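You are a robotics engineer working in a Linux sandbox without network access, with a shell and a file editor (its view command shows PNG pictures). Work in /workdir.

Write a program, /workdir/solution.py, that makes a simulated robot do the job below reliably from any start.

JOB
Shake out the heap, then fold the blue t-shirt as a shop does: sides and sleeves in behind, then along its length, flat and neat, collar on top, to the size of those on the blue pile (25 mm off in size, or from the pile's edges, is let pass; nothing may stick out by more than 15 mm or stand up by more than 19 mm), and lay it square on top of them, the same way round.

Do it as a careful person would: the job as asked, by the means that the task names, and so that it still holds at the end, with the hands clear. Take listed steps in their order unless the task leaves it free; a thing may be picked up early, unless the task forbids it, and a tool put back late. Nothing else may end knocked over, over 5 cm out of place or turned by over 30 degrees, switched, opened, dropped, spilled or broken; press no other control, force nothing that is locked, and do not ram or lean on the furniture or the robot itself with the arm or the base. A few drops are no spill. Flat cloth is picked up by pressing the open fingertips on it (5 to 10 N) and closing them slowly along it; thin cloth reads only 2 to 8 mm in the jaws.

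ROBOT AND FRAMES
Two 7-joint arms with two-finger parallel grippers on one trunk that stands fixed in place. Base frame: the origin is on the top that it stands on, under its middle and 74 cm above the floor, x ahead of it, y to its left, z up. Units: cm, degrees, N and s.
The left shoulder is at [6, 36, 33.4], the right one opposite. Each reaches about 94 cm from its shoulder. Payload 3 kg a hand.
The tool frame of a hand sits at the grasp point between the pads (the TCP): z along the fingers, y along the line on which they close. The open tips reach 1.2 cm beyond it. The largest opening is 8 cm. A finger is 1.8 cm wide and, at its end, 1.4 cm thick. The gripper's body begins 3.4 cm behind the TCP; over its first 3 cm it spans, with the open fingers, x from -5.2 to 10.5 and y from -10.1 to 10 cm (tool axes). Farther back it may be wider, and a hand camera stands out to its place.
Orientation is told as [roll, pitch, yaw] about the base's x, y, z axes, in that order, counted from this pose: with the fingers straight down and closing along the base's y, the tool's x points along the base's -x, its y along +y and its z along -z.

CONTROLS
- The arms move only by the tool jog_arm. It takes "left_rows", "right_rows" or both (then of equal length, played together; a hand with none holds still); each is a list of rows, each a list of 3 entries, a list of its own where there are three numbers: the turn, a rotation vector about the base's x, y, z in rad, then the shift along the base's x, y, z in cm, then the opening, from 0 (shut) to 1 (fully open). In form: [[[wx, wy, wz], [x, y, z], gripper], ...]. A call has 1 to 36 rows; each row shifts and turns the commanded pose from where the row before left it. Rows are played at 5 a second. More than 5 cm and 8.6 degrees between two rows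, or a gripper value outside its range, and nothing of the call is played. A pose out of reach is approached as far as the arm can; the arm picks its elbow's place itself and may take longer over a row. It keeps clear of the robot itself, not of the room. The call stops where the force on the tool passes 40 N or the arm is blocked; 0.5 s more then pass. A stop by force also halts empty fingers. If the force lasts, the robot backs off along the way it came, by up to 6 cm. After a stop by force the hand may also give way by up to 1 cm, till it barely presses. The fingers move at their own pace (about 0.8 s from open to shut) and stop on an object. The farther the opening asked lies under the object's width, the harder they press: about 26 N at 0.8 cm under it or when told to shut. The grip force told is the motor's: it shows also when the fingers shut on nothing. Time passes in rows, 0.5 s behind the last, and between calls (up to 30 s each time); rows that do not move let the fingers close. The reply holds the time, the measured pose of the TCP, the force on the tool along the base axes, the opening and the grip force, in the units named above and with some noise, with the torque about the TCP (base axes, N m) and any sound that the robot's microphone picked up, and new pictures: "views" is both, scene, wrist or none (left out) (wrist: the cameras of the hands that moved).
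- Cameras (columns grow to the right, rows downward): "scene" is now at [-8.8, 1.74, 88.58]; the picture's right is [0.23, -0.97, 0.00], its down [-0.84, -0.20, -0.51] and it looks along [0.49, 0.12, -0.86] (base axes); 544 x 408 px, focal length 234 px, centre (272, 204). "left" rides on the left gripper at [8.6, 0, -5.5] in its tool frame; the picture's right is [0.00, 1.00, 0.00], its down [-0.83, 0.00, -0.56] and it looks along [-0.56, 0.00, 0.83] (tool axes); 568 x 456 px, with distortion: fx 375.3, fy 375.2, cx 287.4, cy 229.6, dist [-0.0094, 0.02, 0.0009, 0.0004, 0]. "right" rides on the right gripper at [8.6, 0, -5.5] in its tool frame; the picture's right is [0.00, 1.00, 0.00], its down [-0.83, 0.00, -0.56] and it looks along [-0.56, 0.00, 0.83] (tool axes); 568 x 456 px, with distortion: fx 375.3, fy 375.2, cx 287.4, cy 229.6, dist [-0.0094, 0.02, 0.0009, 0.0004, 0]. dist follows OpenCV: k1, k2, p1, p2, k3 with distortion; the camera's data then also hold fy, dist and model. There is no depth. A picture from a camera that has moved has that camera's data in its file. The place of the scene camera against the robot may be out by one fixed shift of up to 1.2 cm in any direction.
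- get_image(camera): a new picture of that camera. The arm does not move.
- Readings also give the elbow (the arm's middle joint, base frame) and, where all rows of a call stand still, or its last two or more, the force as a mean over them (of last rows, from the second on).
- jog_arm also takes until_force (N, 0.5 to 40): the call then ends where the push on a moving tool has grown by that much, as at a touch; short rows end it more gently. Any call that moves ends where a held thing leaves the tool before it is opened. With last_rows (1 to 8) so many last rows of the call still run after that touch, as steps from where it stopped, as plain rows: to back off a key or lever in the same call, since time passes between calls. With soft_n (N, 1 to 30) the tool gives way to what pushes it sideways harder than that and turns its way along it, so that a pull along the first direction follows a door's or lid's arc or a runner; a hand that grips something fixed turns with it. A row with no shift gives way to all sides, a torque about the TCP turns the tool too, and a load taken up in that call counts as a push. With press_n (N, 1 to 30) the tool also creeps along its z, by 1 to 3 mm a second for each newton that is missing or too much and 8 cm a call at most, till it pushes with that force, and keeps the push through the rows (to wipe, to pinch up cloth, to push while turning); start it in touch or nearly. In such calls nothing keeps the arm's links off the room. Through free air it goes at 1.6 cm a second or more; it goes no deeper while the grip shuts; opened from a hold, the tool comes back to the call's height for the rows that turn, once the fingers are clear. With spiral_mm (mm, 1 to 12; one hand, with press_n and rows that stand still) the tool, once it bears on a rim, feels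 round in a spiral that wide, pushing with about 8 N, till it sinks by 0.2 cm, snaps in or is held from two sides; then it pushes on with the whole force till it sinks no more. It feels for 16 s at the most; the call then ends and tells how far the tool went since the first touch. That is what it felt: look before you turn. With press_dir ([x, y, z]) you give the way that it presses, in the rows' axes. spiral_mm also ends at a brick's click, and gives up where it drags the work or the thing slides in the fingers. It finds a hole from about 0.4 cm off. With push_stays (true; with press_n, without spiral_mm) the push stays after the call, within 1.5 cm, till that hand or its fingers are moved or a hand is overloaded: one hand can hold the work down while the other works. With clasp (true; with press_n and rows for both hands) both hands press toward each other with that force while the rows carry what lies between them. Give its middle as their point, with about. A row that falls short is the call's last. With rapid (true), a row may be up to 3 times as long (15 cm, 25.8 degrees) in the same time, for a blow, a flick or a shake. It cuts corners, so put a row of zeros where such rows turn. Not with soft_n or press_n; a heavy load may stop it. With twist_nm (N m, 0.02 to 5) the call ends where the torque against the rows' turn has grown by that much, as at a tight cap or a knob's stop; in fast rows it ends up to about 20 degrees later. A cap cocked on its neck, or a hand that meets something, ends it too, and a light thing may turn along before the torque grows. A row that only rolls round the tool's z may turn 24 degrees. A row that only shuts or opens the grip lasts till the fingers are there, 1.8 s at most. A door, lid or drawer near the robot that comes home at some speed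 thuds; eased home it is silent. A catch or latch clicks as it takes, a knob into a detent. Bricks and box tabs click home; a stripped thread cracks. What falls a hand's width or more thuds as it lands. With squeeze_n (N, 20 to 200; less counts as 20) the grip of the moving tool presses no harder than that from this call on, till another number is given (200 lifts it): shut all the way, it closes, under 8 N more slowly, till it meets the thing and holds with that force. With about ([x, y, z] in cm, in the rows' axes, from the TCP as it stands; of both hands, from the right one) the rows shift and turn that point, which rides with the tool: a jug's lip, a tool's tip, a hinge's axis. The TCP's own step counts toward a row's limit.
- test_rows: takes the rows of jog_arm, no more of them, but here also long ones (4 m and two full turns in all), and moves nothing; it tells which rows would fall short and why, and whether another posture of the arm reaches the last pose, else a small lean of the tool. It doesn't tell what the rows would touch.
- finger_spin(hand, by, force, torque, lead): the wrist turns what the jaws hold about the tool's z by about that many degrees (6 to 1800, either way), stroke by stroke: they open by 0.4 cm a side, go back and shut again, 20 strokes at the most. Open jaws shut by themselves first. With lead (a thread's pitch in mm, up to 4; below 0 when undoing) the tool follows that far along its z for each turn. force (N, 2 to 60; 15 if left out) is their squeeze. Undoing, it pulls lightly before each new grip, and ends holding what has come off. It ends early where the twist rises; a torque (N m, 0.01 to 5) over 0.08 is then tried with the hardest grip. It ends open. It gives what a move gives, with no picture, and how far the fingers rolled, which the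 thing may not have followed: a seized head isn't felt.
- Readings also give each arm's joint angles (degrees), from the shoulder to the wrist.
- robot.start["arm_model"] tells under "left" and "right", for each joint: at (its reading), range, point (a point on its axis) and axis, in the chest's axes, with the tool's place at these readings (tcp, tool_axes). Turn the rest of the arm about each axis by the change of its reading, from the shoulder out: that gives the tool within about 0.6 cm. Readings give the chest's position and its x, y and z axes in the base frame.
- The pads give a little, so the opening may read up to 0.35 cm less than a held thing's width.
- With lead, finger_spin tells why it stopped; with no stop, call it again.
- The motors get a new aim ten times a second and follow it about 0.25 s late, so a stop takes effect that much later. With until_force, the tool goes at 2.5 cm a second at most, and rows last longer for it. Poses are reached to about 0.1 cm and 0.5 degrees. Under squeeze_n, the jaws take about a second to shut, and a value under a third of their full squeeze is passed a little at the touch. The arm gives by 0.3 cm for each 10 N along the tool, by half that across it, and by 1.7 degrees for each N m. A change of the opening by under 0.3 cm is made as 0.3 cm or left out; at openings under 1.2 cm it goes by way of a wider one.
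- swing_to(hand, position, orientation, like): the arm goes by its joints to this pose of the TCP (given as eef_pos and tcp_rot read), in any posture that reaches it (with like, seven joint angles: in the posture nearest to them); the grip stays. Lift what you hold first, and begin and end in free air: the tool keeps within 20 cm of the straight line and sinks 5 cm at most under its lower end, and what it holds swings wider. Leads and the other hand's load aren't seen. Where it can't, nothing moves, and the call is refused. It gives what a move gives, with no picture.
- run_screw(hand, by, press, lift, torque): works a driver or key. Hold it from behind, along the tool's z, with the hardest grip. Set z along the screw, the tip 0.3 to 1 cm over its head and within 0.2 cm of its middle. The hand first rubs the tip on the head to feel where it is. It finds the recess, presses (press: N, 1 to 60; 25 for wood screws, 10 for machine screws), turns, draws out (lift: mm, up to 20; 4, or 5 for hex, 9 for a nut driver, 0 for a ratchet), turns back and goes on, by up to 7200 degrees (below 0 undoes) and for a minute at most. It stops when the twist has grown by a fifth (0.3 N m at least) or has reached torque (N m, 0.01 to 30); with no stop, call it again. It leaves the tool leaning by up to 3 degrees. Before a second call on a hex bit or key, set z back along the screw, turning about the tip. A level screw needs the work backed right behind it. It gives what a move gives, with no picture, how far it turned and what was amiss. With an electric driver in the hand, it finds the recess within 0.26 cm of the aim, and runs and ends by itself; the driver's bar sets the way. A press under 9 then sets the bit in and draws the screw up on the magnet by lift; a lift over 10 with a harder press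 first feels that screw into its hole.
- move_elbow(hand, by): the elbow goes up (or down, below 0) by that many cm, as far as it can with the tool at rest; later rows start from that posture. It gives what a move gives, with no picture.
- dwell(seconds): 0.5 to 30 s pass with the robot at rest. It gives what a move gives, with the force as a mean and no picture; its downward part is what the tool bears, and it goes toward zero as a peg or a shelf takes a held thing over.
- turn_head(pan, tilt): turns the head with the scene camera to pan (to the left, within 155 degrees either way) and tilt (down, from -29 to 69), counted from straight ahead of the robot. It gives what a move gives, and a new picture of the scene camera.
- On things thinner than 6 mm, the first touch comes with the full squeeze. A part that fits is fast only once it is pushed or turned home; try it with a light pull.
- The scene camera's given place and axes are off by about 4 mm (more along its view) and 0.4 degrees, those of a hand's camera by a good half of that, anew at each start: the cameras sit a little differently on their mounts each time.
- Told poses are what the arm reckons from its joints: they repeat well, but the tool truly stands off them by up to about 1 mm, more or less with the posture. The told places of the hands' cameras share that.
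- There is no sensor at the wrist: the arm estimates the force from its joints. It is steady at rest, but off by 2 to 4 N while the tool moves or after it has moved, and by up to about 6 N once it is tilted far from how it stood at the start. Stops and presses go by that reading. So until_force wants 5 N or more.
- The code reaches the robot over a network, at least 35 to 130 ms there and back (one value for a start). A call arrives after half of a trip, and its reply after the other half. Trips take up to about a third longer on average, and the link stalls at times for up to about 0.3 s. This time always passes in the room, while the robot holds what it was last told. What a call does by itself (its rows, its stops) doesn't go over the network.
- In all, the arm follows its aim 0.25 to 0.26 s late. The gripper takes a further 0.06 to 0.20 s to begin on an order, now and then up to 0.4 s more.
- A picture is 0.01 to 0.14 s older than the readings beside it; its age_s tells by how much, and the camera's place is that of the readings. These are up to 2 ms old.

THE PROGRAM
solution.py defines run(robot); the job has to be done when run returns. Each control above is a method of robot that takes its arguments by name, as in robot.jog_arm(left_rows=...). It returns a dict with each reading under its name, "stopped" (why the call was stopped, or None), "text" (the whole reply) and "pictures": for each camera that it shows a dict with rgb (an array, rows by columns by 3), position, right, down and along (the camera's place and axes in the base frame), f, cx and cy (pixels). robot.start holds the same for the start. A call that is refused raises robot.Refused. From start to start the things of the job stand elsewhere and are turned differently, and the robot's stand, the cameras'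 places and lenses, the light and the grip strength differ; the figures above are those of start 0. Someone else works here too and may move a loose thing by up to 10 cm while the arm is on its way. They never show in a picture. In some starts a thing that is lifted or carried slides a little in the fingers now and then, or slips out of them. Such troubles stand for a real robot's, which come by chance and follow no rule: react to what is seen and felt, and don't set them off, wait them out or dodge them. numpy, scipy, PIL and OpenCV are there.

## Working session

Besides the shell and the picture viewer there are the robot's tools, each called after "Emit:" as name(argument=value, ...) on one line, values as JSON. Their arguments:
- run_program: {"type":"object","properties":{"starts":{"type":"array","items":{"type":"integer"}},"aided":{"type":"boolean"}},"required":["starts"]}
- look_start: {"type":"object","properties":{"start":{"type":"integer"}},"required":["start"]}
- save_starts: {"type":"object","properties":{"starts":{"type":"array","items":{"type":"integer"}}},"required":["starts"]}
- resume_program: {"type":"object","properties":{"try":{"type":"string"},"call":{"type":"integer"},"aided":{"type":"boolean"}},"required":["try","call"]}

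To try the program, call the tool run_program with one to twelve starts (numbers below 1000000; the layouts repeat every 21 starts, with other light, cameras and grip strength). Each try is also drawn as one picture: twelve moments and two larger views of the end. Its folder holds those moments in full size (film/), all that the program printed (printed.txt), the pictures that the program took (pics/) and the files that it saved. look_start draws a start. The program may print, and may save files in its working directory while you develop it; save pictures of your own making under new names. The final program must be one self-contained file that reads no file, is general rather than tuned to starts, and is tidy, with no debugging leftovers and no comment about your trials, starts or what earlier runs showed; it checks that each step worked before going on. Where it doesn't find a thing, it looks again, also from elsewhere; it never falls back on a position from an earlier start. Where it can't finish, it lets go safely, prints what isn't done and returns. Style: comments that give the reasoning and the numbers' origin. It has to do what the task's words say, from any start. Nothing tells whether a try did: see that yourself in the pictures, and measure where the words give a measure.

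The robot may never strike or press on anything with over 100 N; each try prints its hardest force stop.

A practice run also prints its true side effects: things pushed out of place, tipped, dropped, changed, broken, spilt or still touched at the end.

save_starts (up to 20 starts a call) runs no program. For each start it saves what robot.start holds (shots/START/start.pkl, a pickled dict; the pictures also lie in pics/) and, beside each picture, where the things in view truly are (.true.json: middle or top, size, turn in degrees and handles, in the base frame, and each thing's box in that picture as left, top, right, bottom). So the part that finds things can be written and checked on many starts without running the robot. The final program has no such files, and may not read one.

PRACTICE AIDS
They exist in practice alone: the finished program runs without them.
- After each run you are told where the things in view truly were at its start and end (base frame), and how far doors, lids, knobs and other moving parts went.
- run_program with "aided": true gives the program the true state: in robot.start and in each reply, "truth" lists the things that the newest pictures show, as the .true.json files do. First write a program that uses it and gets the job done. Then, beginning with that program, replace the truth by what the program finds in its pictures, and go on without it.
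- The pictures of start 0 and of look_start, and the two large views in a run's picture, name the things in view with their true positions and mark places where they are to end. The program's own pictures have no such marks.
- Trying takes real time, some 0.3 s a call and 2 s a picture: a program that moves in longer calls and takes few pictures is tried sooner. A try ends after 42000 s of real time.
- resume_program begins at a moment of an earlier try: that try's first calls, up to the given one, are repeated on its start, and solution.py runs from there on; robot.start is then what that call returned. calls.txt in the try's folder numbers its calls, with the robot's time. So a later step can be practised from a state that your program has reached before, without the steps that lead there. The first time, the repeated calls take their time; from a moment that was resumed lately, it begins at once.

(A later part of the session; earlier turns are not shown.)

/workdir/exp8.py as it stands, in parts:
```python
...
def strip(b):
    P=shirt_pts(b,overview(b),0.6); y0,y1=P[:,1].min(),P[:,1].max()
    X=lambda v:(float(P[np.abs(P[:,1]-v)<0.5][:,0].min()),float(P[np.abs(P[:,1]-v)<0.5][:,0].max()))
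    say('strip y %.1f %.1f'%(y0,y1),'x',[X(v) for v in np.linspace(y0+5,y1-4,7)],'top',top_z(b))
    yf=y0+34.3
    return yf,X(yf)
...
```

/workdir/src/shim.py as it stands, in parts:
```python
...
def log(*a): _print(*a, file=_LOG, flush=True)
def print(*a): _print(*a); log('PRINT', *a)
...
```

```bash
cd /workdir; cat > seq.py <<'E'
import re,sys
run=sys.argv[1]
for n in sys.argv[2:]:
    print('===',n)
    t=0;last='';c=0
    for l in open('runs/%s_start%s/log.txt'%(run,n)):
        m=re.match(r'(\d+) \w+ t=([\d.]+)',l)
        if m: t=m.group(2); c=m.group(1)
        if re.match(r'(--> hold_up|PRINT|== take_l|== pick_up|--> widen|== lay_face|--> see_strip|--> pinch_through|--> see_packet)',l):
            s=re.sub(r'np.float64\(([-\d.]+)\)',lambda m:'%.1f'%float(m.group(1)),l.strip())
            s=re.sub(r'(\d+\.\d\d)\d+',r'\1',s)
            if s.startswith('--> widen'): last=s[9:]; continue
            for a,b in (('PRINT ',''),('Taking hold again','THA'),('--> ',''),('== ',''),("'left'",'L'),("'right'",'R'),(', None','')): s=s.replace(a,b)
            print(c,t,s[:130], ('span'+last) if 'hold_up' in s else '')
E
python3 seq.py 024 1 2 4 5 6 7 8 9 0 3 14 19
```

```text
=== 1
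0 0 FORCE [] 
2 3.1 pick_up 
7 17.5 take_lowest right 
10 27.1 THA: the shirt is not in view 
10 27.1 take_lowest right 
13 36.0 THA: the shirt is not in view 
18 46.7 pick_up 
23 66.2 take_lowest right 
32 100.8 hold_up ('askew', 38.0, 2.1) {L: (2, 1.0), R: (0, 0.6)} span 72.34
41 130.2 hold_up ('sleeves', 55.5) {L: (2, 1.0), R: (3, 1.5)} span 73.94
49 159.9 hold_up ('diagonal', 48.5) {L: (1, 0.4), R: (3, 1.5)} span 74.03
56 185.9 THA: the left hand has no cloth 
56 185.9 take_lowest right 
65 216.8 hold_up ('diagonal', 51.0) {L: (0, 2.5), R: (2, 1.8)} span 74.00
74 248.1 hold_up ('sleeves', 53.0) {L: (3, 1.1), R: (2, 1.6)} span 72.69
82 277.1 hold_up ('diagonal', 48.0) {L: (0, 2.5), R: (2, 1.7)} span 74.03
91 311.2 hold_up ('side, front', 48.0) {L: (0, 2.4), R: (3, 1.2)} span 55.84
91 311.2 lay_face_up 
99 332.0 pinch_through {L: 0, R: 0} [0.29, 0.32] 
102 343.0 flare 0.5 
104 348.6 see_strip (Rect(41.3 -23.0 a=90.2 35.5x25.0), array([0.7, 0.8])) top_z 2.8 
110 365.5 pinch_through {L: 0, R: 0} [0.63, 0.63] 
118 386.7 see_packet Rect(41.1 -2.0 a=91.5 0.0x25.8) top_z 4.7 
144 457.0 see_packet Rect(41.2 -2.0 a=91.4 0.0x26.0) top_z 4.7 
150 474.2 pinch_through {L: 0, R: 0} [0.94, 0.76] 
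195 583.1 The shirt lies folded on the pile. 
=== 2
0 0 FORCE [] 
2 3.3 pick_up 
7 19.0 take_lowest right 
16 48.4 hold_up ('sleeves', 43.5) {L: (3, 0.9), R: (2, 5.2)} span 65.33
24 72.3 hold_up ('askew', 32.5, 8.1) {L: (0, 2.8), R: (2, 5.2)} span 70.00
32 100.5 hold_up ('askew', 46.0, 5.1) {L: (0, 2.8), R: (3, 1.6)} span 42.62
40 125.6 hold_up ('other') {L: (0, 2.9), R: (2, 21.9)} span 53.22
41 127.2 take_lowest right 
50 158.5 hold_up ('other') {L: (0, 1.7), R: (2, 22.5)} span 60.01
51 159.9 take_lowest left 
61 192.4 hold_up ('askew', 41.0, -0.0) {L: (0, 1.7), R: (2, 4.4)} span 74.06
69 221.1 hold_up ('side, front', 41.5) {L: (0, 1.6), R: (3, 3.8)} span 57.72
69 221.1 lay_face_up 
76 240.3 pinch_through {L: 0, R: 0} [0.34, 0.42] 
80 251.9 flare 0.5 
83 258.4 FLAW the print does not lie as on the pile 
83 258.4 Attempt 1 failed: the print does not lie as on the pile 
88 266.5 pick_up 
93 289.0 take_lowest left 
102 319.3 hold_up ('askew', 25.0, 22.9) {L: (0, 10.7), R: (2, 15.9)} span 66.4
103 320.9 take_lowest right 
112 351.9 hold_up ('askew', 31.0, -23.2) {L: (0, 6.9), R: (3, 27.2)} span 67.31
114 358.3 THA: no corner of the shirt lies within reach 
114 358.3 take_lowest left 
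123 386.4 hold_up ('askew', 39.0, -3.3) {L: (0, 7.9), R: (2, 10.8)} span 67.65
131 415.4 hold_up ('other') {L: (0, 9.7), R: (3, 2.9)} span 53.75
132 416.7 take_lowest right 
142 449.4 hold_up ('askew', 28.0, 1.9) {L: (2, 1.3), R: (3, 2.9)} span 66.21
150 479.4 hold_up ('side, front', 37.0) {L: (2, 1.1), R: (0, 11.6)} span 50.78
150 479.4 lay_face_up 
159 503.4 pinch_through {L: 0, R: 0} [0.53, 0.33] 
162 511.4 FLAW the hem was not caught by both layers 
162 511.4 Attempt 2 failed: the hem was not caught by both layers 
163 513.2 take_lowest right 
172 545.1 hold_up ('askew', 34.0, 0.6) {L: (2, 2.2), R: (0, 23.6)} span 67.85
180 572.8 hold_up ('other') {L: (2, 2.2), R: (1, 4.0)} span 47.61
181 574.4 take_lowest right 
184 582.5 CAP 
=== 4
0 0 FORCE [] 
2 3.1 pick_up 
7 16.6 take_lowest right 
10 25.9 THA: the shirt is not in view 
10 25.9 take_lowest right 
13 36.0 THA: the shirt is not in view 
18 46.8 pick_up 
23 60.2 take_lowest right 
26 69.9 THA: the shirt is not in view 
26 69.9 take_lowest right 
29 79.2 THA: the shirt is not in view 
34 90.4 pick_up 
39 104.0 take_lowest right 
42 113.6 THA: the shirt is not in view 
42 113.6 take_lowest right 
45 122.8 THA: the shirt is not in view 
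50 133.7 pick_up 
56 148.7 take_lowest right 
59 158.5 THA: the shirt is not in view 
59 158.5 take_lowest right 
62 169.2 THA: the shirt is not in view 
67 179.5 pick_up 
72 194.5 take_lowest right 
81 229.0 hold_up ('askew', 33.0, -4.6) {L: (0, 1.5), R: (2, 14.2)} span 69.02
89 254.4 hold_up ('side, front', 41.0) {L: (0, 1.5), R: (3, 1.9)} span 56.11
89 254.4 lay_face_up 
97 281.0 pinch_through {L: 0, R: 0} [0.28, 0.4] 
100 292.1 flare 0.0 
102 297.6 FLAW the shirt is not as wide as the pile 
102 297.6 Attempt 1 failed: the shirt is not as wide as the pile 
107 306.2 pick_up 
112 323.7 take_lowest right 
121 352.7 hold_up ('askew', 31.5, -14.3) {L: (1, 3.1), R: (2, 29.1)} span 64.96
129 378.7 hold_up ('other') {L: (1, 3.2), R: (3, 4.8)} span 61.51
130 380.4 take_lowest right 
139 407.8 hold_up ('diagonal', 41.0) {L: (1, 2.0), R: (3, 4.6)} span 71.67
148 435.5 hold_up ('sleeves', 52.5) {L: (2, 2.5), R: (3, 4.7)} span 61.31
156 459.8 hold_up ('diagonal', 41.0) {L: (1, 1.5), R: (3, 4.6)} span 73.87
164 486.2 hold_up ('side, back', 46.5) {L: (1, 1.5), R: (2, 1.8)} span 57.76
172 514.1 hold_up ('diagonal', 46.5) {L: (0, 3.5), R: (2, 1.8)} span 74.09
181 547.4 hold_up ('side, front', 46.0) {L: (0, 3.5), R: (3, 0.9)} span 52.22
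181 547.4 lay_face_up 
189 572.4 pinch_through {L: 0, R: 0} [0.34, 0.4] 
192 583.4 flare 0.0 
194 588.9 see_strip (Rect(41.6 -22.0 a=89.9 35.0x23.8), array([ 2. , -0.5])) top_z 2.3 
199 600.7 CAP 
=== 5
0 0 FORCE [] 
2 3.1 pick_up 
8 15.8 take_lowest right 
11 25.5 THA: the shirt is not in view 
11 25.5 take_lowest right 
14 36.3 THA: the shirt is not in view 
19 45.8 pick_up 
25 61.3 take_lowest right 
28 69.9 THA: the shirt is not in view 
28 69.9 take_lowest right 
31 79.7 THA: the shirt is not in view 
36 89.2 pick_up 
42 104.6 take_lowest right 
51 138.1 hold_up ('other') {L: (3, 25.4), R: (1, 11.0)} span 53.36
52 139.5 take_lowest left 
61 170.9 hold_up ('askew', 34.0, -12.8) {L: (3, 24.6), R: (1, 2.2)} span 73.75
69 197.7 hold_up ('askew', 41.5, -28.3) {L: (3, 27.2), R: (0, 5.0)} span 64.42
72 204.6 THA: no corner of the shirt lies within reach 
72 204.6 take_lowest left 
81 232.2 hold_up ('askew', 34.0, -10.6) {L: (3, 25.8), R: (1, 2.0)} span 68.9
82 233.8 take_lowest right 
91 266.8 hold_up ('askew', 30.5, -9.9) {L: (3, 11.8), R: (1, 1.9)} span 73.41
99 295.8 hold_up ('other') {L: (3, 14.2), R: (0, 1.6)} span 60.64
100 297.2 take_lowest right 
109 325.3 hold_up ('mirrored', 48.0) {L: (2, 1.1), R: (0, 1.6)} span 74.19
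119 354.4 hold_up ('sleeves', 48.0) {L: (2, 1.2), R: (3, 1.5)} span 73.8
128 380.3 hold_up ('diagonal', 41.5) {L: (1, 1.8), R: (3, 1.5)} span 74.05
137 413.5 hold_up ('side, back', 44.5) {L: (1, 1.7), R: (2, 2.0)} span 46.5
141 431.6 Attempt 1 failed: the shirt could not be shaken out 
142 434.1 take_lowest right 
151 461.3 hold_up ('askew', 32.5, 6.0) {L: (3, 3.9), R: (2, 2.0)} span 70.36
160 485.4 hold_up ('side, back', 35.5) {L: (3, 3.2), R: (1, 1.7)} span 43.36
168 508.5 hold_up ('other') {L: (0, 18.5), R: (1, 1.6)} span 48.21
169 510.0 take_lowest left 
178 541.8 hold_up ('other') {L: (0, 18.3), R: (1, 5.2)} span 51.17
179 543.2 take_lowest right 
187 568.9 CAP 
=== 6
0 0 FORCE [] 
2 3.2 pick_up 
7 16.3 take_lowest right 
10 26.2 THA: the shirt is not in view 
10 26.2 take_lowest right 
13 35.3 THA: the shirt is not in view 
18 45.1 pick_up 
23 59.0 take_lowest right 
32 94.0 hold_up ('diagonal', 42.0) {L: (0, 2.1), R: (2, 7.1)} span 72.33
41 121.3 hold_up ('sleeves', 47.0) {L: (3, 1.5), R: (2, 8.1)} span 64.91
49 146.4 hold_up ('diagonal', 43.0) {L: (0, 2.3), R: (2, 8.2)} span 73.59
57 175.2 hold_up ('side, front', 46.0) {L: (0, 2.4), R: (3, 1.6)} span 53.37
57 175.2 lay_face_up 
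65 196.6 pinch_through {L: 0, R: 0} [0.34, 0.34] 
69 209.4 flare 0.0 
71 214.1 see_strip (Rect(41.2 -23.5 a=89.6 35.7x25.3), array([0.5, 0.9])) top_z 2.7 
77 231.9 pinch_through {L: 0, R: 0} [0.76, 0.65] 
84 253.8 see_packet Rect(41.3 -3.1 a=89.3 0.0x26.5) top_z 4.5 
110 324.4 see_packet Rect(41.3 -3.1 a=89.3 0.0x26.5) top_z 4.5 
117 342.9 pinch_through {L: 0, R: 0} [0.87, 0.8] 
155 433.6 The shirt lies folded on the pile. 
=== 7
0 0 FORCE [] 
2 3.1 pick_up 
7 18.9 take_lowest right 
10 27.4 THA: the shirt is not in view 
10 27.4 take_lowest right 
13 37.6 THA: the shirt is not in view 
18 48.5 pick_up 
24 61.7 take_lowest right 
33 96.9 hold_up ('other') {L: (3, 0.9), R: (1, 29.3)} span 54.51
34 99.0 take_lowest left 
43 135.1 hold_up ('mirrored', 42.5) {L: (3, 0.9), R: (1, 2.3)} span 74.03
51 163.4 hold_up ('sleeves', 44.0) {L: (3, 1.0), R: (2, 0.6)} span 69.89
59 189.2 hold_up ('diagonal', 39.0) {L: (0, 2.9), R: (2, 0.6)} span 73.89
67 211.2 hold_up ('askew', 46.0, -6.9) {L: (0, 2.9), R: (3, 1.5)} span 45.04
76 240.5 hold_up ('diagonal', 39.5) {L: (0, 3.0), R: (2, 15.9)} span 62.39
85 269.7 hold_up ('other') {L: (0, 2.9), R: (3, 1.9)} span 40.33
86 271.2 take_lowest right 
95 308.1 hold_up ('other') {L: (2, 3.0), R: (3, 1.9)} span 62.32
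96 309.6 take_lowest left 
105 338.1 hold_up ('mirrored', 42.5) {L: (2, 3.0), R: (0, 3.1)} span 74.03
115 371.7 hold_up ('sleeves', 46.0) {L: (2, 3.1), R: (3, 1.3)} span 71.28
123 411.1 hold_up ('diagonal', 40.0) {L: (1, 1.9), R: (3, 1.4)} span 73.96
132 442.0 hold_up ('side, back', 45.0) {L: (1, 2.1), R: (2, 2.4)} span 48.0
140 469.3 hold_up ('diagonal', 44.5) {L: (0, 3.1), R: (2, 2.5)} span 73.95
149 500.5 hold_up ('side, front', 43.0) {L: (0, 3.1), R: (3, 1.6)} span 53.54
149 500.5 lay_face_up 
158 522.8 pinch_through {L: 0, R: 0} [0.38, 0.28] 
161 533.9 flare 0.5 
163 538.9 see_strip (Rect(41.5 -22.5 a=90.0 35.9x24.5), array([ 2. , -0.5])) top_z 2.8 
169 555.8 pinch_through {L: 0, R: 0} [0.68, 0.75] 
177 575.0 see_packet Rect(41.1 -1.9 a=92.2 0.0x25.8) top_z 4.6 
203 648.2 see_packet Rect(40.9 -2.2 a=91.4 0.0x25.9) top_z 4.6 
208 666.5 CAP 
=== 8
0 0 FORCE [] 
2 3.2 pick_up 
7 19.3 take_lowest right 
10 28.6 THA: the shirt is not in view 
10 28.6 take_lowest right 
13 38.8 THA: the shirt is not in view 
18 49.0 pick_up 
23 65.9 take_lowest right 
26 76.0 THA: the shirt is not in view 
26 76.0 take_lowest right 
29 86.2 THA: the shirt is not in view 
34 96.5 pick_up 
39 110.5 take_lowest right 
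48 144.0 hold_up ('askew', 39.5, -10.6) {L: (3, 6.7), R: (1, 5.8)} span 73.22
56 173.9 hold_up ('other') {L: (3, 7.8), R: (0, 0.2)} span 60.75
57 175.4 take_lowest right 
66 206.0 hold_up ('other') {L: (3, 5.2), R: (0, 0.1)} span 60.62
67 207.7 take_lowest left 
76 235.9 hold_up ('askew', 35.5, -8.5) {L: (3, 5.0), R: (1, 1.7)} span 74.14
85 267.3 hold_up ('sleeves', 56.0) {L: (3, 4.9), R: (2, 1.2)} span 61.95
93 294.0 hold_up ('diagonal', 44.0) {L: (0, 2.5), R: (2, 1.2)} span 73.94
102 326.2 hold_up ('side, front', 46.0) {L: (0, 2.7), R: (3, 0.9)} span 53.12
102 326.2 lay_face_up 
114 361.1 pinch_through {L: 1, R: 0} [0.4, 0.42] 
117 372.6 flare 0.5 
119 377.5 FLAW a corner sticks out at the side 
119 377.5 Attempt 1 failed: a corner sticks out at the side 
124 385.2 pick_up 
129 405.6 take_lowest right 
136 432.0 THA: the right hand has no cloth 
136 432.0 take_lowest left 
145 466.0 hold_up ('askew', 35.5, -0.7) {L: (0, 2.2), R: (2, 11.4)} span 73.81
153 492.0 hold_up ('side, front', 39.5) {L: (0, 2.1), R: (3, 0.8)} span 57.06
153 492.0 lay_face_up 
161 513.8 pinch_through {L: 0, R: 0} [0.27, 0.34] 
164 524.0 flare 0.0 
166 529.2 FLAW the shirt is not as wide as the pile 
166 529.2 Attempt 2 failed: the shirt is not as wide as the pile 
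171 536.8 pick_up 
176 556.5 take_lowest right 
185 590.6 hold_up ('askew', 37.5, -4.9) {L: (1, 2.5), R: (3, 25.7)} span 72.53
193 617.4 hold_up ('other') {L: (1, 2.5), R: (2, 2.3)} span 57.85
194 619.8 take_lowest right 
200 642.7 CAP 
=== 9
0 0 FORCE [] 
2 3.1 pick_up 
7 17.6 take_lowest right 
10 27.5 THA: the shirt is not in view 
10 27.5 take_lowest right 
13 36.6 THA: the shirt is not in view 
18 47.0 pick_up 
23 64.9 take_lowest right 
32 97.9 hold_up ('askew', 35.5, -4.0) {L: (1, 1.5), R: (2, 22.1)} span 69.22
40 122.9 hold_up ('other') {L: (1, 1.5), R: (3, 2.1)} span 55.94
41 124.4 take_lowest right 
50 152.6 hold_up ('diagonal', 49.5) {L: (1, 1.6), R: (3, 2.1)} span 73.84
58 176.9 hold_up ('sleeves', 53.0) {L: (2, 1.1), R: (3, 1.9)} span 71.28
67 212.6 hold_up ('diagonal', 47.5) {L: (1, 1.7), R: (3, 2.1)} span 74.01
75 243.5 hold_up ('side, back', 46.0) {L: (1, 1.5), R: (2, 1.7)} span 56.18
83 275.6 hold_up ('diagonal', 50.0) {L: (0, 3.6), R: (2, 1.8)} span 74.0
92 309.9 hold_up ('side, front', 44.5) {L: (0, 3.6), R: (3, 2.0)} span 51.24
92 309.9 lay_face_up 
104 349.8 pinch_through {L: 0, R: 1} [0.36, 0.42] 
107 360.3 flare 0.75 
109 365.3 see_strip (Rect(41.5 -20.9 a=89.6 35.7x25.8), array([-0.4, -2.2])) top_z 2.8 
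115 383.6 pinch_through {L: 0, R: 0} [0.67, 0.63] 
123 403.6 see_packet Rect(41.7 -0.1 a=89.3 0.0x26.9) top_z 4.0 
149 474.4 see_packet Rect(41.7 0.1 a=89.3 0.0x26.9) top_z 4.0 
155 497.4 pinch_through {L: 0, R: 0} [0.78, 0.84] 
194 600.5 The shirt lies folded on the pile. 
=== 0
0 0 FORCE ['see_strip'] 
2 3.2 pick_up 
7 17.9 take_lowest right 
16 54.3 hold_up ('diagonal', 43.5) {L: (0, 2.0), R: (2, 2.4)} span 73.78
24 78.9 hold_up ('sleeves', 45.5) {L: (3, 1.3), R: (2, 2.4)} span 64.34
33 105.0 hold_up ('diagonal', 40.5) {L: (0, 2.9), R: (2, 2.5)} span 73.69
41 133.7 hold_up ('side, front', 45.0) {L: (0, 2.9), R: (3, 0.9)} span 54.45
41 133.7 lay_face_up 
49 156.7 pinch_through {L: 0, R: 0} [0.35, 0.35] 
53 168.8 flare 0.5 
55 174.2 Attempt 1 failed: forced 
60 181.8 pick_up 
65 200.5 take_lowest right 
74 229.5 hold_up ('askew', 32.0, -3.4) {L: (0, 1.8), R: (2, 25.7)} span 70.88
82 256.3 hold_up ('side, front', 38.5) {L: (0, 2.9), R: (3, 2.3)} span 50.88
82 256.3 lay_face_up 
89 284.4 pinch_through {L: 0, R: 0} [0.32, 0.35] 
92 290.9 FLAW the hem was not caught by both layers 
92 290.9 Attempt 2 failed: the hem was not caught by both layers 
93 292.5 take_lowest right 
102 329.9 hold_up ('askew', 37.0, -1.4) {L: (1, 0.8), R: (3, 24.5)} span 74.03
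110 358.3 hold_up ('side, back', 41.5) {L: (1, 0.9), R: (2, 3.2)} span 54.56
118 383.7 hold_up ('diagonal', 44.0) {L: (0, 3.1), R: (2, 3.1)} span 74.0
127 412.8 hold_up ('other') {L: (0, 2.8), R: (3, 1.0)} span 50.43
128 414.2 take_lowest right 
138 442.4 hold_up ('diagonal', 48.0) {L: (1, 2.1), R: (3, 1.1)} span 64.39
146 465.6 hold_up ('sleeves', 46.0) {L: (2, 1.4), R: (3, 1.0)} span 66.7
155 491.1 hold_up ('diagonal', 42.0) {L: (1, 1.5), R: (3, 1.0)} span 73.92
164 520.7 hold_up ('side, back', 44.5) {L: (1, 1.5), R: (2, 2.2)} span 54.14
172 546.3 hold_up ('diagonal', 44.0) {L: (0, 2.6), R: (2, 2.2)} span 73.88
181 575.3 hold_up ('side, front', 45.0) {L: (0, 2.6), R: (3, 1.1)} span 50.45
181 575.3 lay_face_up 
189 601.9 CAP 
=== 3
0 0 FORCE ['see_strip'] 
2 3.2 pick_up 
7 16.7 take_lowest right 
16 56.1 hold_up ('diagonal', 45.0) {L: (0, 2.9), R: (2, 2.4)} span 72.91
24 84.5 hold_up ('sleeves', 50.5) {L: (3, 1.4), R: (2, 2.4)} span 66.36
33 117.2 hold_up ('diagonal', 43.5) {L: (0, 2.3), R: (2, 2.4)} span 73.86
39 148.7 THA: the right hand has no cloth 
39 148.7 take_lowest left 
48 177.8 hold_up ('diagonal', 47.0) {L: (0, 2.4), R: (2, 2.9)} span 74.0
57 202.8 hold_up ('side, front', 46.5) {L: (0, 2.4), R: (3, 0.4)} span 54.11
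57 202.8 lay_face_up 
65 229.8 pinch_through {L: 0, R: 0} [0.37, 0.33] 
69 241.4 flare 0.75 
71 247.7 Attempt 1 failed: forced 
76 256.3 pick_up 
81 275.9 take_lowest left 
90 306.0 hold_up ('askew', 35.0, -6.9) {L: (0, 7.3), R: (2, 25.9)} span 72.41
91 307.6 take_lowest right 
100 350.2 hold_up ('askew', 42.5, 19.2) {L: (0, 3.3), R: (2, 25.6)} span 74.08
108 378.9 hold_up ('other') {L: (0, 3.2), R: (1, 1.6)} span 44.82
109 380.6 take_lowest right 
118 408.1 hold_up ('mirrored', 48.5) {L: (3, 0.9), R: (1, 1.6)} span 73.93
129 439.5 hold_up ('sleeves', 48.0) {L: (3, 0.9), R: (2, 1.9)} span 73.7
137 465.9 hold_up ('diagonal', 41.5) {L: (0, 2.0), R: (2, 1.9)} span 74.03
146 489.4 hold_up ('askew', 72.0, -21.4) {L: (0, 2.6), R: (3, 0.8)} span 44.81
149 496.6 THA: no corner of the shirt lies within reach 
149 496.6 take_lowest left 
150 498.5 THA: a hand did not get where it was sent 
155 506.8 pick_up 
160 520.8 take_lowest right 
169 554.4 hold_up ('askew', 44.5, 0.6) {L: (3, 1.8), R: (2, 23.2)} span 62.59
175 579.2 THA: the right hand has no cloth 
175 579.2 take_lowest left 
184 615.4 CAP 
=== 14
0 0 FORCE ['fold_length'] 
2 3.1 pick_up 
7 16.4 take_lowest right 
16 44.6 hold_up ('diagonal', 42.0) {L: (0, 3.5), R: (2, 2.1)} span 70.92
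24 67.8 hold_up ('sleeves', 48.0) {L: (3, 1.3), R: (2, 2.1)} span 64.72
33 100.5 hold_up ('diagonal', 41.5) {L: (0, 2.7), R: (2, 2.1)} span 73.52
41 130.6 hold_up ('side, front', 46.5) {L: (0, 2.8), R: (3, 0.8)} span 56.17
41 130.6 lay_face_up 
48 150.1 pinch_through {L: 0, R: 0} [0.35, 0.3] 
52 161.6 flare 0.5 
54 166.9 see_strip (Rect(41.3 -22.6 a=90.3 35.3x24.0), array([1.6, 1.8])) top_z 2.7 
60 180.1 pinch_through {L: 0, R: 0} [0.66, 0.63] 
61 182.1 forced slip left 
62 183.7 Attempt 1 failed: the left hand has no cloth 
62 183.7 take_lowest right 
65 193.7 THA: the shirt is not in view 
65 193.7 take_lowest right 
68 202.4 THA: the shirt is not in view 
73 212.5 pick_up 
78 226.2 take_lowest right 
81 235.7 THA: the shirt is not in view 
81 235.7 take_lowest right 
84 244.3 THA: the shirt is not in view 
89 254.2 pick_up 
94 271.0 take_lowest right 
103 300.0 hold_up ('askew', 37.5, 19.9) {L: (1, 2.4), R: (3, 2.9)} span 74.07
111 335.4 hold_up ('other') {L: (1, 2.3), R: (2, 1.4)} span 50.93
112 337.5 take_lowest right 
121 374.0 hold_up ('diagonal', 48.5) {L: (0, 3.5), R: (2, 1.5)} span 73.92
129 399.3 hold_up ('sleeves', 49.0) {L: (3, 1.3), R: (2, 1.4)} span 73.61
138 430.9 hold_up ('diagonal', 48.0) {L: (0, 2.9), R: (2, 1.5)} span 74.03
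146 456.8 hold_up ('side, front', 44.0) {L: (0, 3.0), R: (3, 0.8)} span 57.41
146 456.8 lay_face_up 
154 482.2 pinch_through {L: 0, R: 0} [0.34, 0.33] 
157 492.5 flare 0.25 
159 497.4 see_strip (Rect(41.1 -23.6 a=89.4 35.3x25.5), array([ 0.8, -1.9])) top_z 2.6 
165 515.2 pinch_through {L: 0, R: 0} [0.66, 0.53] 
172 535.1 see_packet Rect(40.8 -3.5 a=88.6 0.0x27.0) top_z 4.7 
192 595.5 see_packet Rect(40.8 -3.5 a=88.7 0.0x27.0) top_z 4.7 
198 614.2 pinch_through {L: 0, R: 0} [0.72, 0.77] 
225 682.6 The shirt lies folded on the pile. 
=== 19
0 0 FORCE ['fold_sides'] 
2 3.1 pick_up 
7 21.1 take_lowest right 
16 49.7 hold_up ('diagonal', 44.0) {L: (0, 2.8), R: (2, 1.4)} span 70.9
24 72.6 hold_up ('sleeves', 46.0) {L: (3, 0.2), R: (2, 1.3)} span 63.26
33 99.3 hold_up ('diagonal', 40.5) {L: (0, 2.4), R: (2, 1.3)} span 69.11
41 129.5 hold_up ('side, front', 43.0) {L: (0, 2.5), R: (3, 0.8)} span 49.58
41 129.5 lay_face_up 
49 153.6 pinch_through {L: 0, R: 0} [0.32, 0.36] 
51 160.0 forced slip right 
52 161.6 Attempt 1 failed: the right hand has no cloth 
52 161.6 take_lowest left 
61 193.7 hold_up ('askew', 27.0, -18.7) {L: (0, 14.2), R: (3, 15.9)} span 66.92
62 195.1 take_lowest right 
71 227.9 hold_up ('askew', 26.5, -22.3) {L: (0, 12.2), R: (3, 16.2)} span 66.58
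79 252.3 hold_up ('other') {L: (0, 13.5), R: (3, 7.5)} span 58.76
80 253.7 take_lowest right 
89 280.6 hold_up ('other') {L: (0, 13.3), R: (3, 8.0)} span 57.31
90 282.0 take_lowest left 
100 311.3 hold_up ('other') {L: (0, 13.0), R: (3, 11.0)} span 60.92
101 312.7 take_lowest right 
111 341.8 hold_up ('other') {L: (0, 12.7), R: (3, 11.4)} span 60.05
112 343.2 take_lowest left 
121 382.1 hold_up ('askew', 38.0, -14.2) {L: (0, 12.6), R: (3, 23.4)} span 64.45
129 414.7 hold_up ('diagonal', 57.5) {L: (0, 13.8), R: (2, 2.3)} span 62.06
137 445.2 hold_up ('diagonal', 47.5) {L: (0, 2.5), R: (2, 2.4)} span 74.17
145 475.2 hold_up ('sleeves', 49.0) {L: (3, 1.8), R: (2, 2.0)} span 70.96
154 502.4 hold_up ('diagonal', 41.5) {L: (0, 3.1), R: (2, 2.4)} span 73.97
160 525.4 CAP 
```

```bash
cd /workdir; grep -n "side" src_023/d_cloth.py | sed -n 1,30p | cut -c1-200; python3 seq.py 023 0 12 14 19 22 25 27 29 3 31 34 37 | grep -v -E "pinch_through|see_packet|lay_face|flare|FORCE \[\]" | cut -c1-120
```

```text
84:SIDE_SPAN = 54.6  # hem corner to sleeve corner along one side, just taut, with the lead below
86:LEAD = 10.0  # the sleeve's corner stands out this far past the side seam, so it is held higher
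138:    long = span > 62  # a side is taut at 61 or less, a diagonal at 67 or more
150:    # Under a diagonal hangs the free sleeve, whose end makes a step of 20 cm on the hem's side.
155:    # Under a side hangs the body's width of 48, then the other sleeve, then the shoulders.
157:        return 'side, front' if ink > 0.008 else 'side, back', at(30, 10)  # the print is 3 to 6 % of the front
185:# leads from either diagonal to both sleeves, on to the last diagonal, and on to a side. A hem corner
186:# that was pinched on its back would later be laid down folded over. Only under the sleeves or a side
190:        'last diagonal': ('right', (1, 0.35)), 'side, back': ('left', (1, 1))}
194:    """Work from whatever the hands hold to the side hold with the print toward the robot."""
210:                if hold == 'side, front' and len(set(took)) == 2:
212:                if hold == 'diagonal' and source['left'] in ('sleeves', 'side, back'):
237:    """Let the lower part sink onto the table near the robot, and draw the held side out from there.
250:    """The ends of the line on which the far side folds. The body is 48 wide and the pile 27.5, so at
251:    the hem the line runs 10.2 inside the side seam. The shoulder has no such edge and lies askew:
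260:    bot.require(seam > 46 and cuff[0] > 49.5 and cuff[1] < hem - 42, 'the side was not laid flat')
270:def fold_sides(bot):
271:    """Lift the shirt by the fold line: the far side and sleeve drop behind. Lower it toward the
272:    robot till just the folded width still hangs, so that the near side and sleeve lie face down,
319:        raise Failed('the sides were not folded in')
327:    bot.require(np.abs(points[:, 1]).max() < np.median(widths) / 2 + 2, 'a corner sticks out at the side')
340:def by_the_sides(rect, width, near, shifts=None):
341:    """Poses for holding a folded shirt of that width by its two sides, at a place along the
342:    rectangle: 1.6 cm inside the near side, and 2.2 inside the far one, whose lower layers end
346:        side, inside = (1, 1.6) if hand == near else (-1, 2.2)
348:        return (np.r_[rect.at(along, side * ((width + stretch) / 2 - inside)), z] + (shifts[hand] if shifts else 0),
349:                tool(rect.angle + 90, *(lean * rect.u - side * apart * rect.v)), 0)
353:def take_by_the_sides(bot, pose, along, z, opening):
363:def leave_by_the_sides(bot, way):
378:    shifts = take_by_the_sides(bot, by_the_sides(top, top.width, 'left'), fold, 1.4, 0.85)  # a wide bite
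=== 0
0 0 FORCE ['check_stack'] 
2 3.1 pick_up 
7 18.5 take_lowest right 
16 47.6 hold_up ('diagonal', 42.5) {L: (0, 1.9), R: (2, 2.6)} span 73.0
24 73.3 hold_up ('sleeves', 45.0) {L: (3, 1.8), R: (2, 2.7)} span 63.98
33 103.9 hold_up ('diagonal', 40.0) {L: (0, 2.3), R: (2, 2.6)} span 73.67
41 132.4 hold_up ('side, front', 45.0) {L: (0, 1.8), R: (3, 1.3)} span 54.55
58 182.8 see_strip (Rect(42.0 -20.4 a=90.6 35.5x26.0), array([-3.1, -0. ])) top_z 4.7 
118 354.8 Attempt 1 failed: stopped in row 13 (left hand): the arm was blocked (arm near the other arm); the commanded p
155 446.6 pick_up 
160 464.3 take_lowest right 
169 493.9 hold_up ('other', 30.0) {L: (0, 2.2), R: (3, 27.1)} span 71.06
170 495.3 take_lowest left 
179 526.5 hold_up ('other', 21.5) {L: (0, 2.2), R: (2, 24.7)} span 65.66
180 528.2 take_lowest right 
189 559.4 hold_up ('other', 40.5) {L: (0, 1.2), R: (2, 25.3)} span 69.36
190 560.8 take_lowest left 
200 589.5 hold_up ('other', 33.0) {L: (0, 1.2), R: (2, 2.3)} span 74.03
201 590.9 take_lowest right 
210 618.7 hold_up ('other', 35.0) {L: (0, 2.0), R: (2, 2.0)} span 74.1
211 620.3 take_lowest left 
221 654.1 hold_up ('diagonal', 43.0) {L: (0, 2.1), R: (2, 1.6)} span 74.0
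227 679.4 CAP 
=== 12
0 0 FORCE ['draw_onto_pile'] 
2 2.9 pick_up 
7 17.0 take_lowest right 
16 44.9 hold_up ('diagonal', 44.0) {L: (0, 3.2), R: (2, 2.0)} span 72.58
24 68.1 hold_up ('sleeves', 49.0) {L: (3, 1.9), R: (2, 1.9)} span 65.05
32 99.1 hold_up ('diagonal', 42.5) {L: (0, 2.8), R: (2, 1.9)} span 73.75
40 138.1 hold_up ('side, front', 46.5) {L: (0, 2.8), R: (3, 1.8)} span 57.82
53 174.1 see_strip (Rect(41.0 -23.2 a=89.4 35.5x25.5), array([1.3, 1.6])) top_z 2.5 
101 299.7 forced slip right 
113 334.9 Attempt 1 failed: the right hand has no cloth 
144 412.9 pick_up 
149 430.1 take_lowest right 
158 466.0 hold_up ('other', 43.0) {L: (1, 3.5), R: (3, 18.4)} span 53.0
159 467.4 take_lowest left 
168 513.6 hold_up ('diagonal', 48.0) {L: (1, 2.7), R: (3, 1.0)} span 73.9
176 537.7 hold_up ('sleeves', 51.0) {L: (2, 1.4), R: (3, 1.0)} span 73.75
185 564.2 hold_up ('diagonal', 45.5) {L: (1, 1.9), R: (3, 1.0)} span 74.02
193 597.2 hold_up ('side, back', 47.0) {L: (1, 2.0), R: (2, 2.2)} span 53.45
201 621.6 hold_up ('diagonal', 47.0) {L: (0, 3.3), R: (2, 2.1)} span 73.9
210 646.4 hold_up ('side, front', 46.5) {L: (0, 3.2), R: (3, 1.5)} span 54.05
223 682.9 see_strip (Rect(41.3 -24.1 a=88.4 35.5x25.5), array([1.8, 0.8])) top_z 2.3 
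227 694.1 CAP 
=== 14
0 0 FORCE ['fold_length'] 
2 3.8 pick_up 
7 18.4 take_lowest right 
16 46.5 hold_up ('diagonal', 43.5) {L: (0, 2.7), R: (2, 2.4)} span 71.83
24 70.9 hold_up ('sleeves', 47.5) {L: (3, 1.5), R: (2, 2.4)} span 64.53
33 97.6 hold_up ('diagonal', 41.5) {L: (0, 2.8), R: (2, 2.4)} span 73.62
41 122.0 hold_up ('side, front', 45.5) {L: (0, 2.8), R: (3, 0.9)} span 55.25
55 160.2 see_strip (Rect(41.1 -22.4 a=90.0 35.3x24.8), array([1.8, 1.4])) top_z 2.4 
61 179.3 forced slip left 
62 180.9 Attempt 1 failed: the left hand has no cloth 
62 180.9 take_lowest right 
71 210.3 hold_up ('other', 40.5) {L: (2, 3.0), R: (3, 28.2)} span 49.84
72 211.7 take_lowest left 
81 242.0 hold_up ('mirrored', 41.5) {L: (2, 3.1), R: (0, 3.8)} span 74.05
91 270.2 hold_up ('sleeves', 50.5) {L: (2, 3.1), R: (3, 2.6)} span 65.58
99 300.8 hold_up ('diagonal', 40.5) {L: (1, 1.9), R: (3, 2.4)} span 73.94
108 333.7 hold_up ('other', 71.0) {L: (1, 2.0), R: (2, 2.9)} span 45.66
109 335.5 take_lowest right 
118 363.8 hold_up ('diagonal', 48.0) {L: (0, 2.6), R: (2, 3.0)} span 74.00
127 394.4 hold_up ('sleeves', 49.0) {L: (3, 2.0), R: (2, 2.9)} span 68.84
135 422.6 hold_up ('diagonal', 45.0) {L: (0, 2.3), R: (2, 3.1)} span 73.96
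144 448.2 hold_up ('side, front', 45.5) {L: (0, 2.3), R: (3, 1.5)} span 55.43
157 484.8 see_strip (Rect(41.0 -23.2 a=89.4 35.3x25.3), array([0.5, 0.6])) top_z 2.5 
204 615.4 CAP 
=== 19
0 0 FORCE ['fold_sides'] 
2 3.0 pick_up 
7 20.7 take_lowest right 
16 49.6 hold_up ('diagonal', 42.0) {L: (0, 2.2), R: (2, 1.4)} span 73.12
24 77.5 hold_up ('sleeves', 46.0) {L: (3, 0.6), R: (2, 1.4)} span 63.86
33 109.4 hold_up ('diagonal', 41.5) {L: (0, 2.9), R: (2, 1.4)} span 73.8
41 139.4 hold_up ('side, front', 44.0) {L: (0, 2.8), R: (3, 1.6)} span 54.51
51 167.1 forced slip right 
52 169.1 Attempt 1 failed: the right hand has no cloth 
52 169.1 take_lowest left 
61 194.3 hold_up ('other', 31.5) {L: (0, 11.6), R: (2, 15.5)} span 67.27
62 195.9 take_lowest right 
71 225.3 hold_up ('other', 33.0) {L: (0, 0.5), R: (2, 15.7)} span 70.93
72 226.7 take_lowest left 
81 254.6 hold_up ('other', 39.0) {L: (0, 0.5), R: (2, 9.7)} span 74.00
82 256.0 take_lowest right 
91 286.0 hold_up ('other', 36.0) {L: (0, 1.8), R: (2, 10.0)} span 73.97
92 287.4 take_lowest left 
103 319.3 hold_up ('other', 38.0) {L: (0, 1.8), R: (2, 0.6)} span 74.0
104 320.6 take_lowest right 
113 352.6 hold_up ('other', 37.0) {L: (0, 3.4), R: (2, 0.7)} span 73.97
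114 354.0 take_lowest left 
123 386.9 hold_up ('other', 37.5) {L: (0, 3.4), R: (2, 1.3)} span 73.97
124 388.3 take_lowest right 
133 424.1 hold_up ('other', 39.0) {L: (0, 3.3), R: (2, 1.3)} span 74.1
134 425.4 Attempt 2 failed: the shirt could not be shaken out 
139 436.9 Not done: the shirt is not folded and laid on the pile 
=== 22
2 3.4 pick_up 
7 19.4 take_lowest right 
16 46.9 hold_up ('sleeves', 47.0) {L: (3, 2.5), R: (2, 1.7)} span 66.28
25 73.5 hold_up ('diagonal', 39.0) {L: (0, 2.1), R: (2, 1.7)} span 73.59
33 106.9 hold_up ('other', 68.5) {L: (0, 2.1), R: (3, 1.8)} span 48.59
34 108.5 take_lowest right 
43 140.3 hold_up ('other', 28.0) {L: (1, 6.3), R: (3, 1.7)} span 60.96
44 141.7 take_lowest left 
53 169.3 hold_up ('other', 25.5) {L: (1, 7.5), R: (3, 1.3)} span 66.25
54 170.9 take_lowest right 
63 201.7 hold_up ('diagonal', 43.5) {L: (1, 3.0), R: (3, 1.3)} span 74.07
72 228.9 hold_up ('sleeves', 48.0) {L: (2, 1.1), R: (3, 1.3)} span 73.72
80 258.2 hold_up ('diagonal', 42.0) {L: (1, 1.8), R: (3, 1.3)} span 73.94
87 278.2 THA: the left hand has no cloth 
87 278.2 take_lowest right 
96 305.4 hold_up ('other', 26.0) {L: (0, 3.1), R: (2, 1.5)} span 66.27
97 306.9 Attempt 1 failed: the shirt could not be shaken out 
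97 306.9 take_lowest left 
107 340.3 hold_up ('other', 25.0) {L: (0, 3.1), R: (2, 0.4)} span 73.8
108 341.9 take_lowest right 
117 372.4 hold_up ('sleeves', 44.5) {L: (3, 1.4), R: (2, 0.4)} span 73.18
126 400.7 hold_up ('diagonal', 39.0) {L: (0, 3.5), R: (2, 0.4)} span 73.82
134 432.2 hold_up ('other', 61.5) {L: (0, 3.6), R: (3, 2.6)} span 42.92
135 433.6 take_lowest right 
144 469.6 hold_up ('diagonal', 42.5) {L: (1, 2.2), R: (3, 2.6)} span 73.45
146 475.6 CAP 
=== 25
2 3.1 pick_up 
7 18.2 take_lowest right 
16 45.8 hold_up ('diagonal', 43.5) {L: (0, 3.6), R: (2, 2.1)} span 70.11
24 68.9 hold_up ('sleeves', 47.0) {L: (3, 1.4), R: (2, 2.0)} span 63.19
33 100.8 hold_up ('diagonal', 41.5) {L: (0, 2.9), R: (2, 2.1)} span 73.8
41 125.9 hold_up ('side, front', 44.0) {L: (0, 3.0), R: (3, 0.8)} span 53.72
54 170.4 see_strip (Rect(41.4 -23.4 a=89.9 35.8x24.8), array([1.9, 2.4])) top_z 2.8 
152 415.9 The shirt lies folded on the pile. 
=== 27
2 2.9 pick_up 
7 16.3 take_lowest right 
16 52.1 hold_up ('sleeves', 49.0) {L: (3, 1.1), R: (2, 2.0)} span 67.16
24 77.3 hold_up ('diagonal', 41.0) {L: (0, 4.2), R: (2, 2.1)} span 73.28
32 111.1 hold_up ('side, front', 43.0) {L: (0, 4.2), R: (3, 0.8)} span 52.6
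52 169.7 FLAW a corner sticks out at the side 
52 169.7 Attempt 1 failed: a corner sticks out at the side 
57 177.9 pick_up 
62 197.6 take_lowest right 
71 224.9 hold_up ('other', 37.0) {L: (0, 2.9), R: (2, 30.5)} span 69.96
72 226.3 take_lowest left 
81 258.1 hold_up ('other', 31.5) {L: (0, 3.6), R: (2, 4.5)} span 72.99
82 259.7 take_lowest right 
91 290.1 hold_up ('other', 30.0) {L: (0, 2.7), R: (2, 6.1)} span 67.28
92 291.5 take_lowest left 
101 318.5 hold_up ('other', 28.5) {L: (0, 2.8), R: (2, 6.0)} span 63.79
102 319.9 take_lowest right 
111 351.1 hold_up ('other', 26.0) {L: (0, 2.3), R: (2, 6.3)} span 69.86
112 352.5 take_lowest left 
122 386.2 hold_up ('other', 35.0) {L: (0, 2.3), R: (2, 11.8)} span 73.51
123 387.6 take_lowest right 
133 423.8 hold_up ('other', 35.5) {L: (0, 2.9), R: (2, 11.9)} span 73.9
134 425.1 take_lowest left 
140 441.6 Attempt 2 failed: the shirt could not be shaken out 
145 451.6 Not done: the shirt is not folded and laid on the pile 
=== 29
2 3.7 pick_up 
7 19.1 take_lowest right 
16 52.1 hold_up ('diagonal', 43.5) {L: (0, 3.3), R: (2, 2.2)} span 71.9
24 75.6 hold_up ('sleeves', 49.5) {L: (3, 2.2), R: (2, 2.3)} span 62.61
33 101.7 hold_up ('diagonal', 41.5) {L: (0, 2.6), R: (2, 2.3)} span 73.68
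41 126.4 hold_up ('side, front', 46.5) {L: (0, 2.5), R: (3, 0.6)} span 55.31
54 166.1 see_strip (Rect(41.0 -22.3 a=90.0 35.4x25.0), array([ 1.5, -0.3])) top_z 3.4 
106 291.2 FLAW the shirt sticks out over the pile 
117 325.3 Attempt 1 failed: the shirt sticks out over the pile 
141 381.0 pick_up 
147 392.0 take_lowest right 
156 426.1 hold_up ('other', 39.5) {L: (1, 8.3), R: (2, 27.1)} span 61.62
157 427.7 take_lowest left 
166 454.4 hold_up ('other', 33.0) {L: (1, 8.4), R: (2, 17.0)} span 72.83
167 455.9 take_lowest right 
176 486.7 hold_up ('other', 33.0) {L: (1, 9.7), R: (3, 30.0)} span 73.88
177 488.5 take_lowest left 
186 518.9 hold_up ('other', 40.5) {L: (1, 10.4), R: (3, 7.3)} span 70.78
187 520.5 take_lowest right 
196 547.3 hold_up ('other', 40.5) {L: (1, 2.3), R: (3, 7.8)} span 71.72
197 548.9 take_lowest left 
206 576.4 hold_up ('other', 41.0) {L: (1, 2.3), R: (3, 6.4)} span 73.8
207 577.8 take_lowest right 
216 608.4 hold_up ('other', 45.5) {L: (1, 2.1), R: (3, 6.3)} span 74.00
217 610.0 take_lowest left 
224 629.5 Attempt 2 failed: the shirt could not be shaken out 
229 640.7 Not done: the shirt is not folded and laid on the pile 
=== 3
0 0 FORCE ['see_strip'] 
2 3.2 pick_up 
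7 16.4 take_lowest right 
16 45.7 hold_up ('diagonal', 47.0) {L: (0, 1.4), R: (2, 2.1)} span 73.68
24 69.7 hold_up ('sleeves', 50.5) {L: (3, 1.7), R: (2, 2.1)} span 65.53
33 95.8 hold_up ('diagonal', 44.5) {L: (0, 2.5), R: (2, 2.1)} span 73.84
41 119.6 hold_up ('side, front', 48.0) {L: (0, 2.4), R: (3, 0.8)} span 56.12
62 180.8 Attempt 1 failed: forced 
67 189.4 pick_up 
72 207.3 take_lowest left 
81 239.3 hold_up ('other', 35.5) {L: (0, 8.1), R: (2, 28.5)} span 71.37
82 240.7 take_lowest right 
91 271.4 hold_up ('other', 31.5) {L: (0, 2.7), R: (2, 28.9)} span 72.68
92 273.0 take_lowest left 
101 302.6 hold_up ('diagonal', 45.5) {L: (0, 2.7), R: (2, 1.2)} span 73.55
109 327.6 hold_up ('sleeves', 50.5) {L: (3, 2.3), R: (2, 1.2)} span 72.38
118 359.1 hold_up ('diagonal', 45.5) {L: (0, 2.0), R: (2, 1.2)} span 73.91
126 388.5 hold_up ('side, front', 47.0) {L: (0, 2.0), R: (3, 2.2)} span 53.97
139 430.9 see_strip (Rect(40.9 -23.9 a=89.6 35.7x24.5), array([ 1.7, -0.5])) top_z 3.1 
236 684.6 The shirt lies folded on the pile. 
=== 31
2 3.1 pick_up 
7 20.6 take_lowest right 
16 53.0 hold_up ('diagonal', 41.5) {L: (0, 2.9), R: (2, 1.5)} span 71.49
24 86.4 hold_up ('sleeves', 45.5) {L: (3, 0.3), R: (2, 1.5)} span 64.39
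33 115.6 hold_up ('diagonal', 39.0) {L: (0, 2.6), R: (2, 1.4)} span 72.18
41 141.0 hold_up ('side, front', 44.0) {L: (0, 2.9), R: (3, 0.8)} span 50.01
55 179.0 see_strip (Rect(42.1 -21.2 a=90.6 35.4x24.8), array([1.5, 0.4])) top_z 3.0 
144 416.2 The shirt lies folded on the pile. 
=== 34
2 3.2 pick_up 
7 16.8 take_lowest right 
16 45.0 hold_up ('sleeves', 47.5) {L: (3, 2.1), R: (2, 1.8)} span 66.27
24 83.8 hold_up ('diagonal', 42.5) {L: (0, 2.5), R: (2, 1.8)} span 73.86
32 112.4 hold_up ('side, front', 45.5) {L: (0, 2.6), R: (3, 0.9)} span 55.55
45 151.5 see_strip (Rect(40.5 -23.0 a=88.7 35.9x25.3), array([1.2, 0.9])) top_z 2.3 
137 401.0 The shirt lies folded on the pile. 
=== 37
2 3.1 pick_up 
7 16.5 take_lowest right 
16 45.2 hold_up ('diagonal', 44.0) {L: (0, 1.6), R: (2, 2.7)} span 70.84
24 69.5 hold_up ('sleeves', 46.0) {L: (3, 1.2), R: (2, 2.7)} span 64.47
33 101.0 hold_up ('diagonal', 42.0) {L: (0, 2.8), R: (2, 2.7)} span 73.77
41 130.4 hold_up ('side, front', 47.0) {L: (0, 2.9), R: (3, 1.5)} span 55.59
55 169.5 see_strip (Rect(40.5 -23.2 a=89.6 35.5x23.8), array([2. , 1.2])) top_z 2.6 
134 369.9 The shirt lies folded on the pile. 
```

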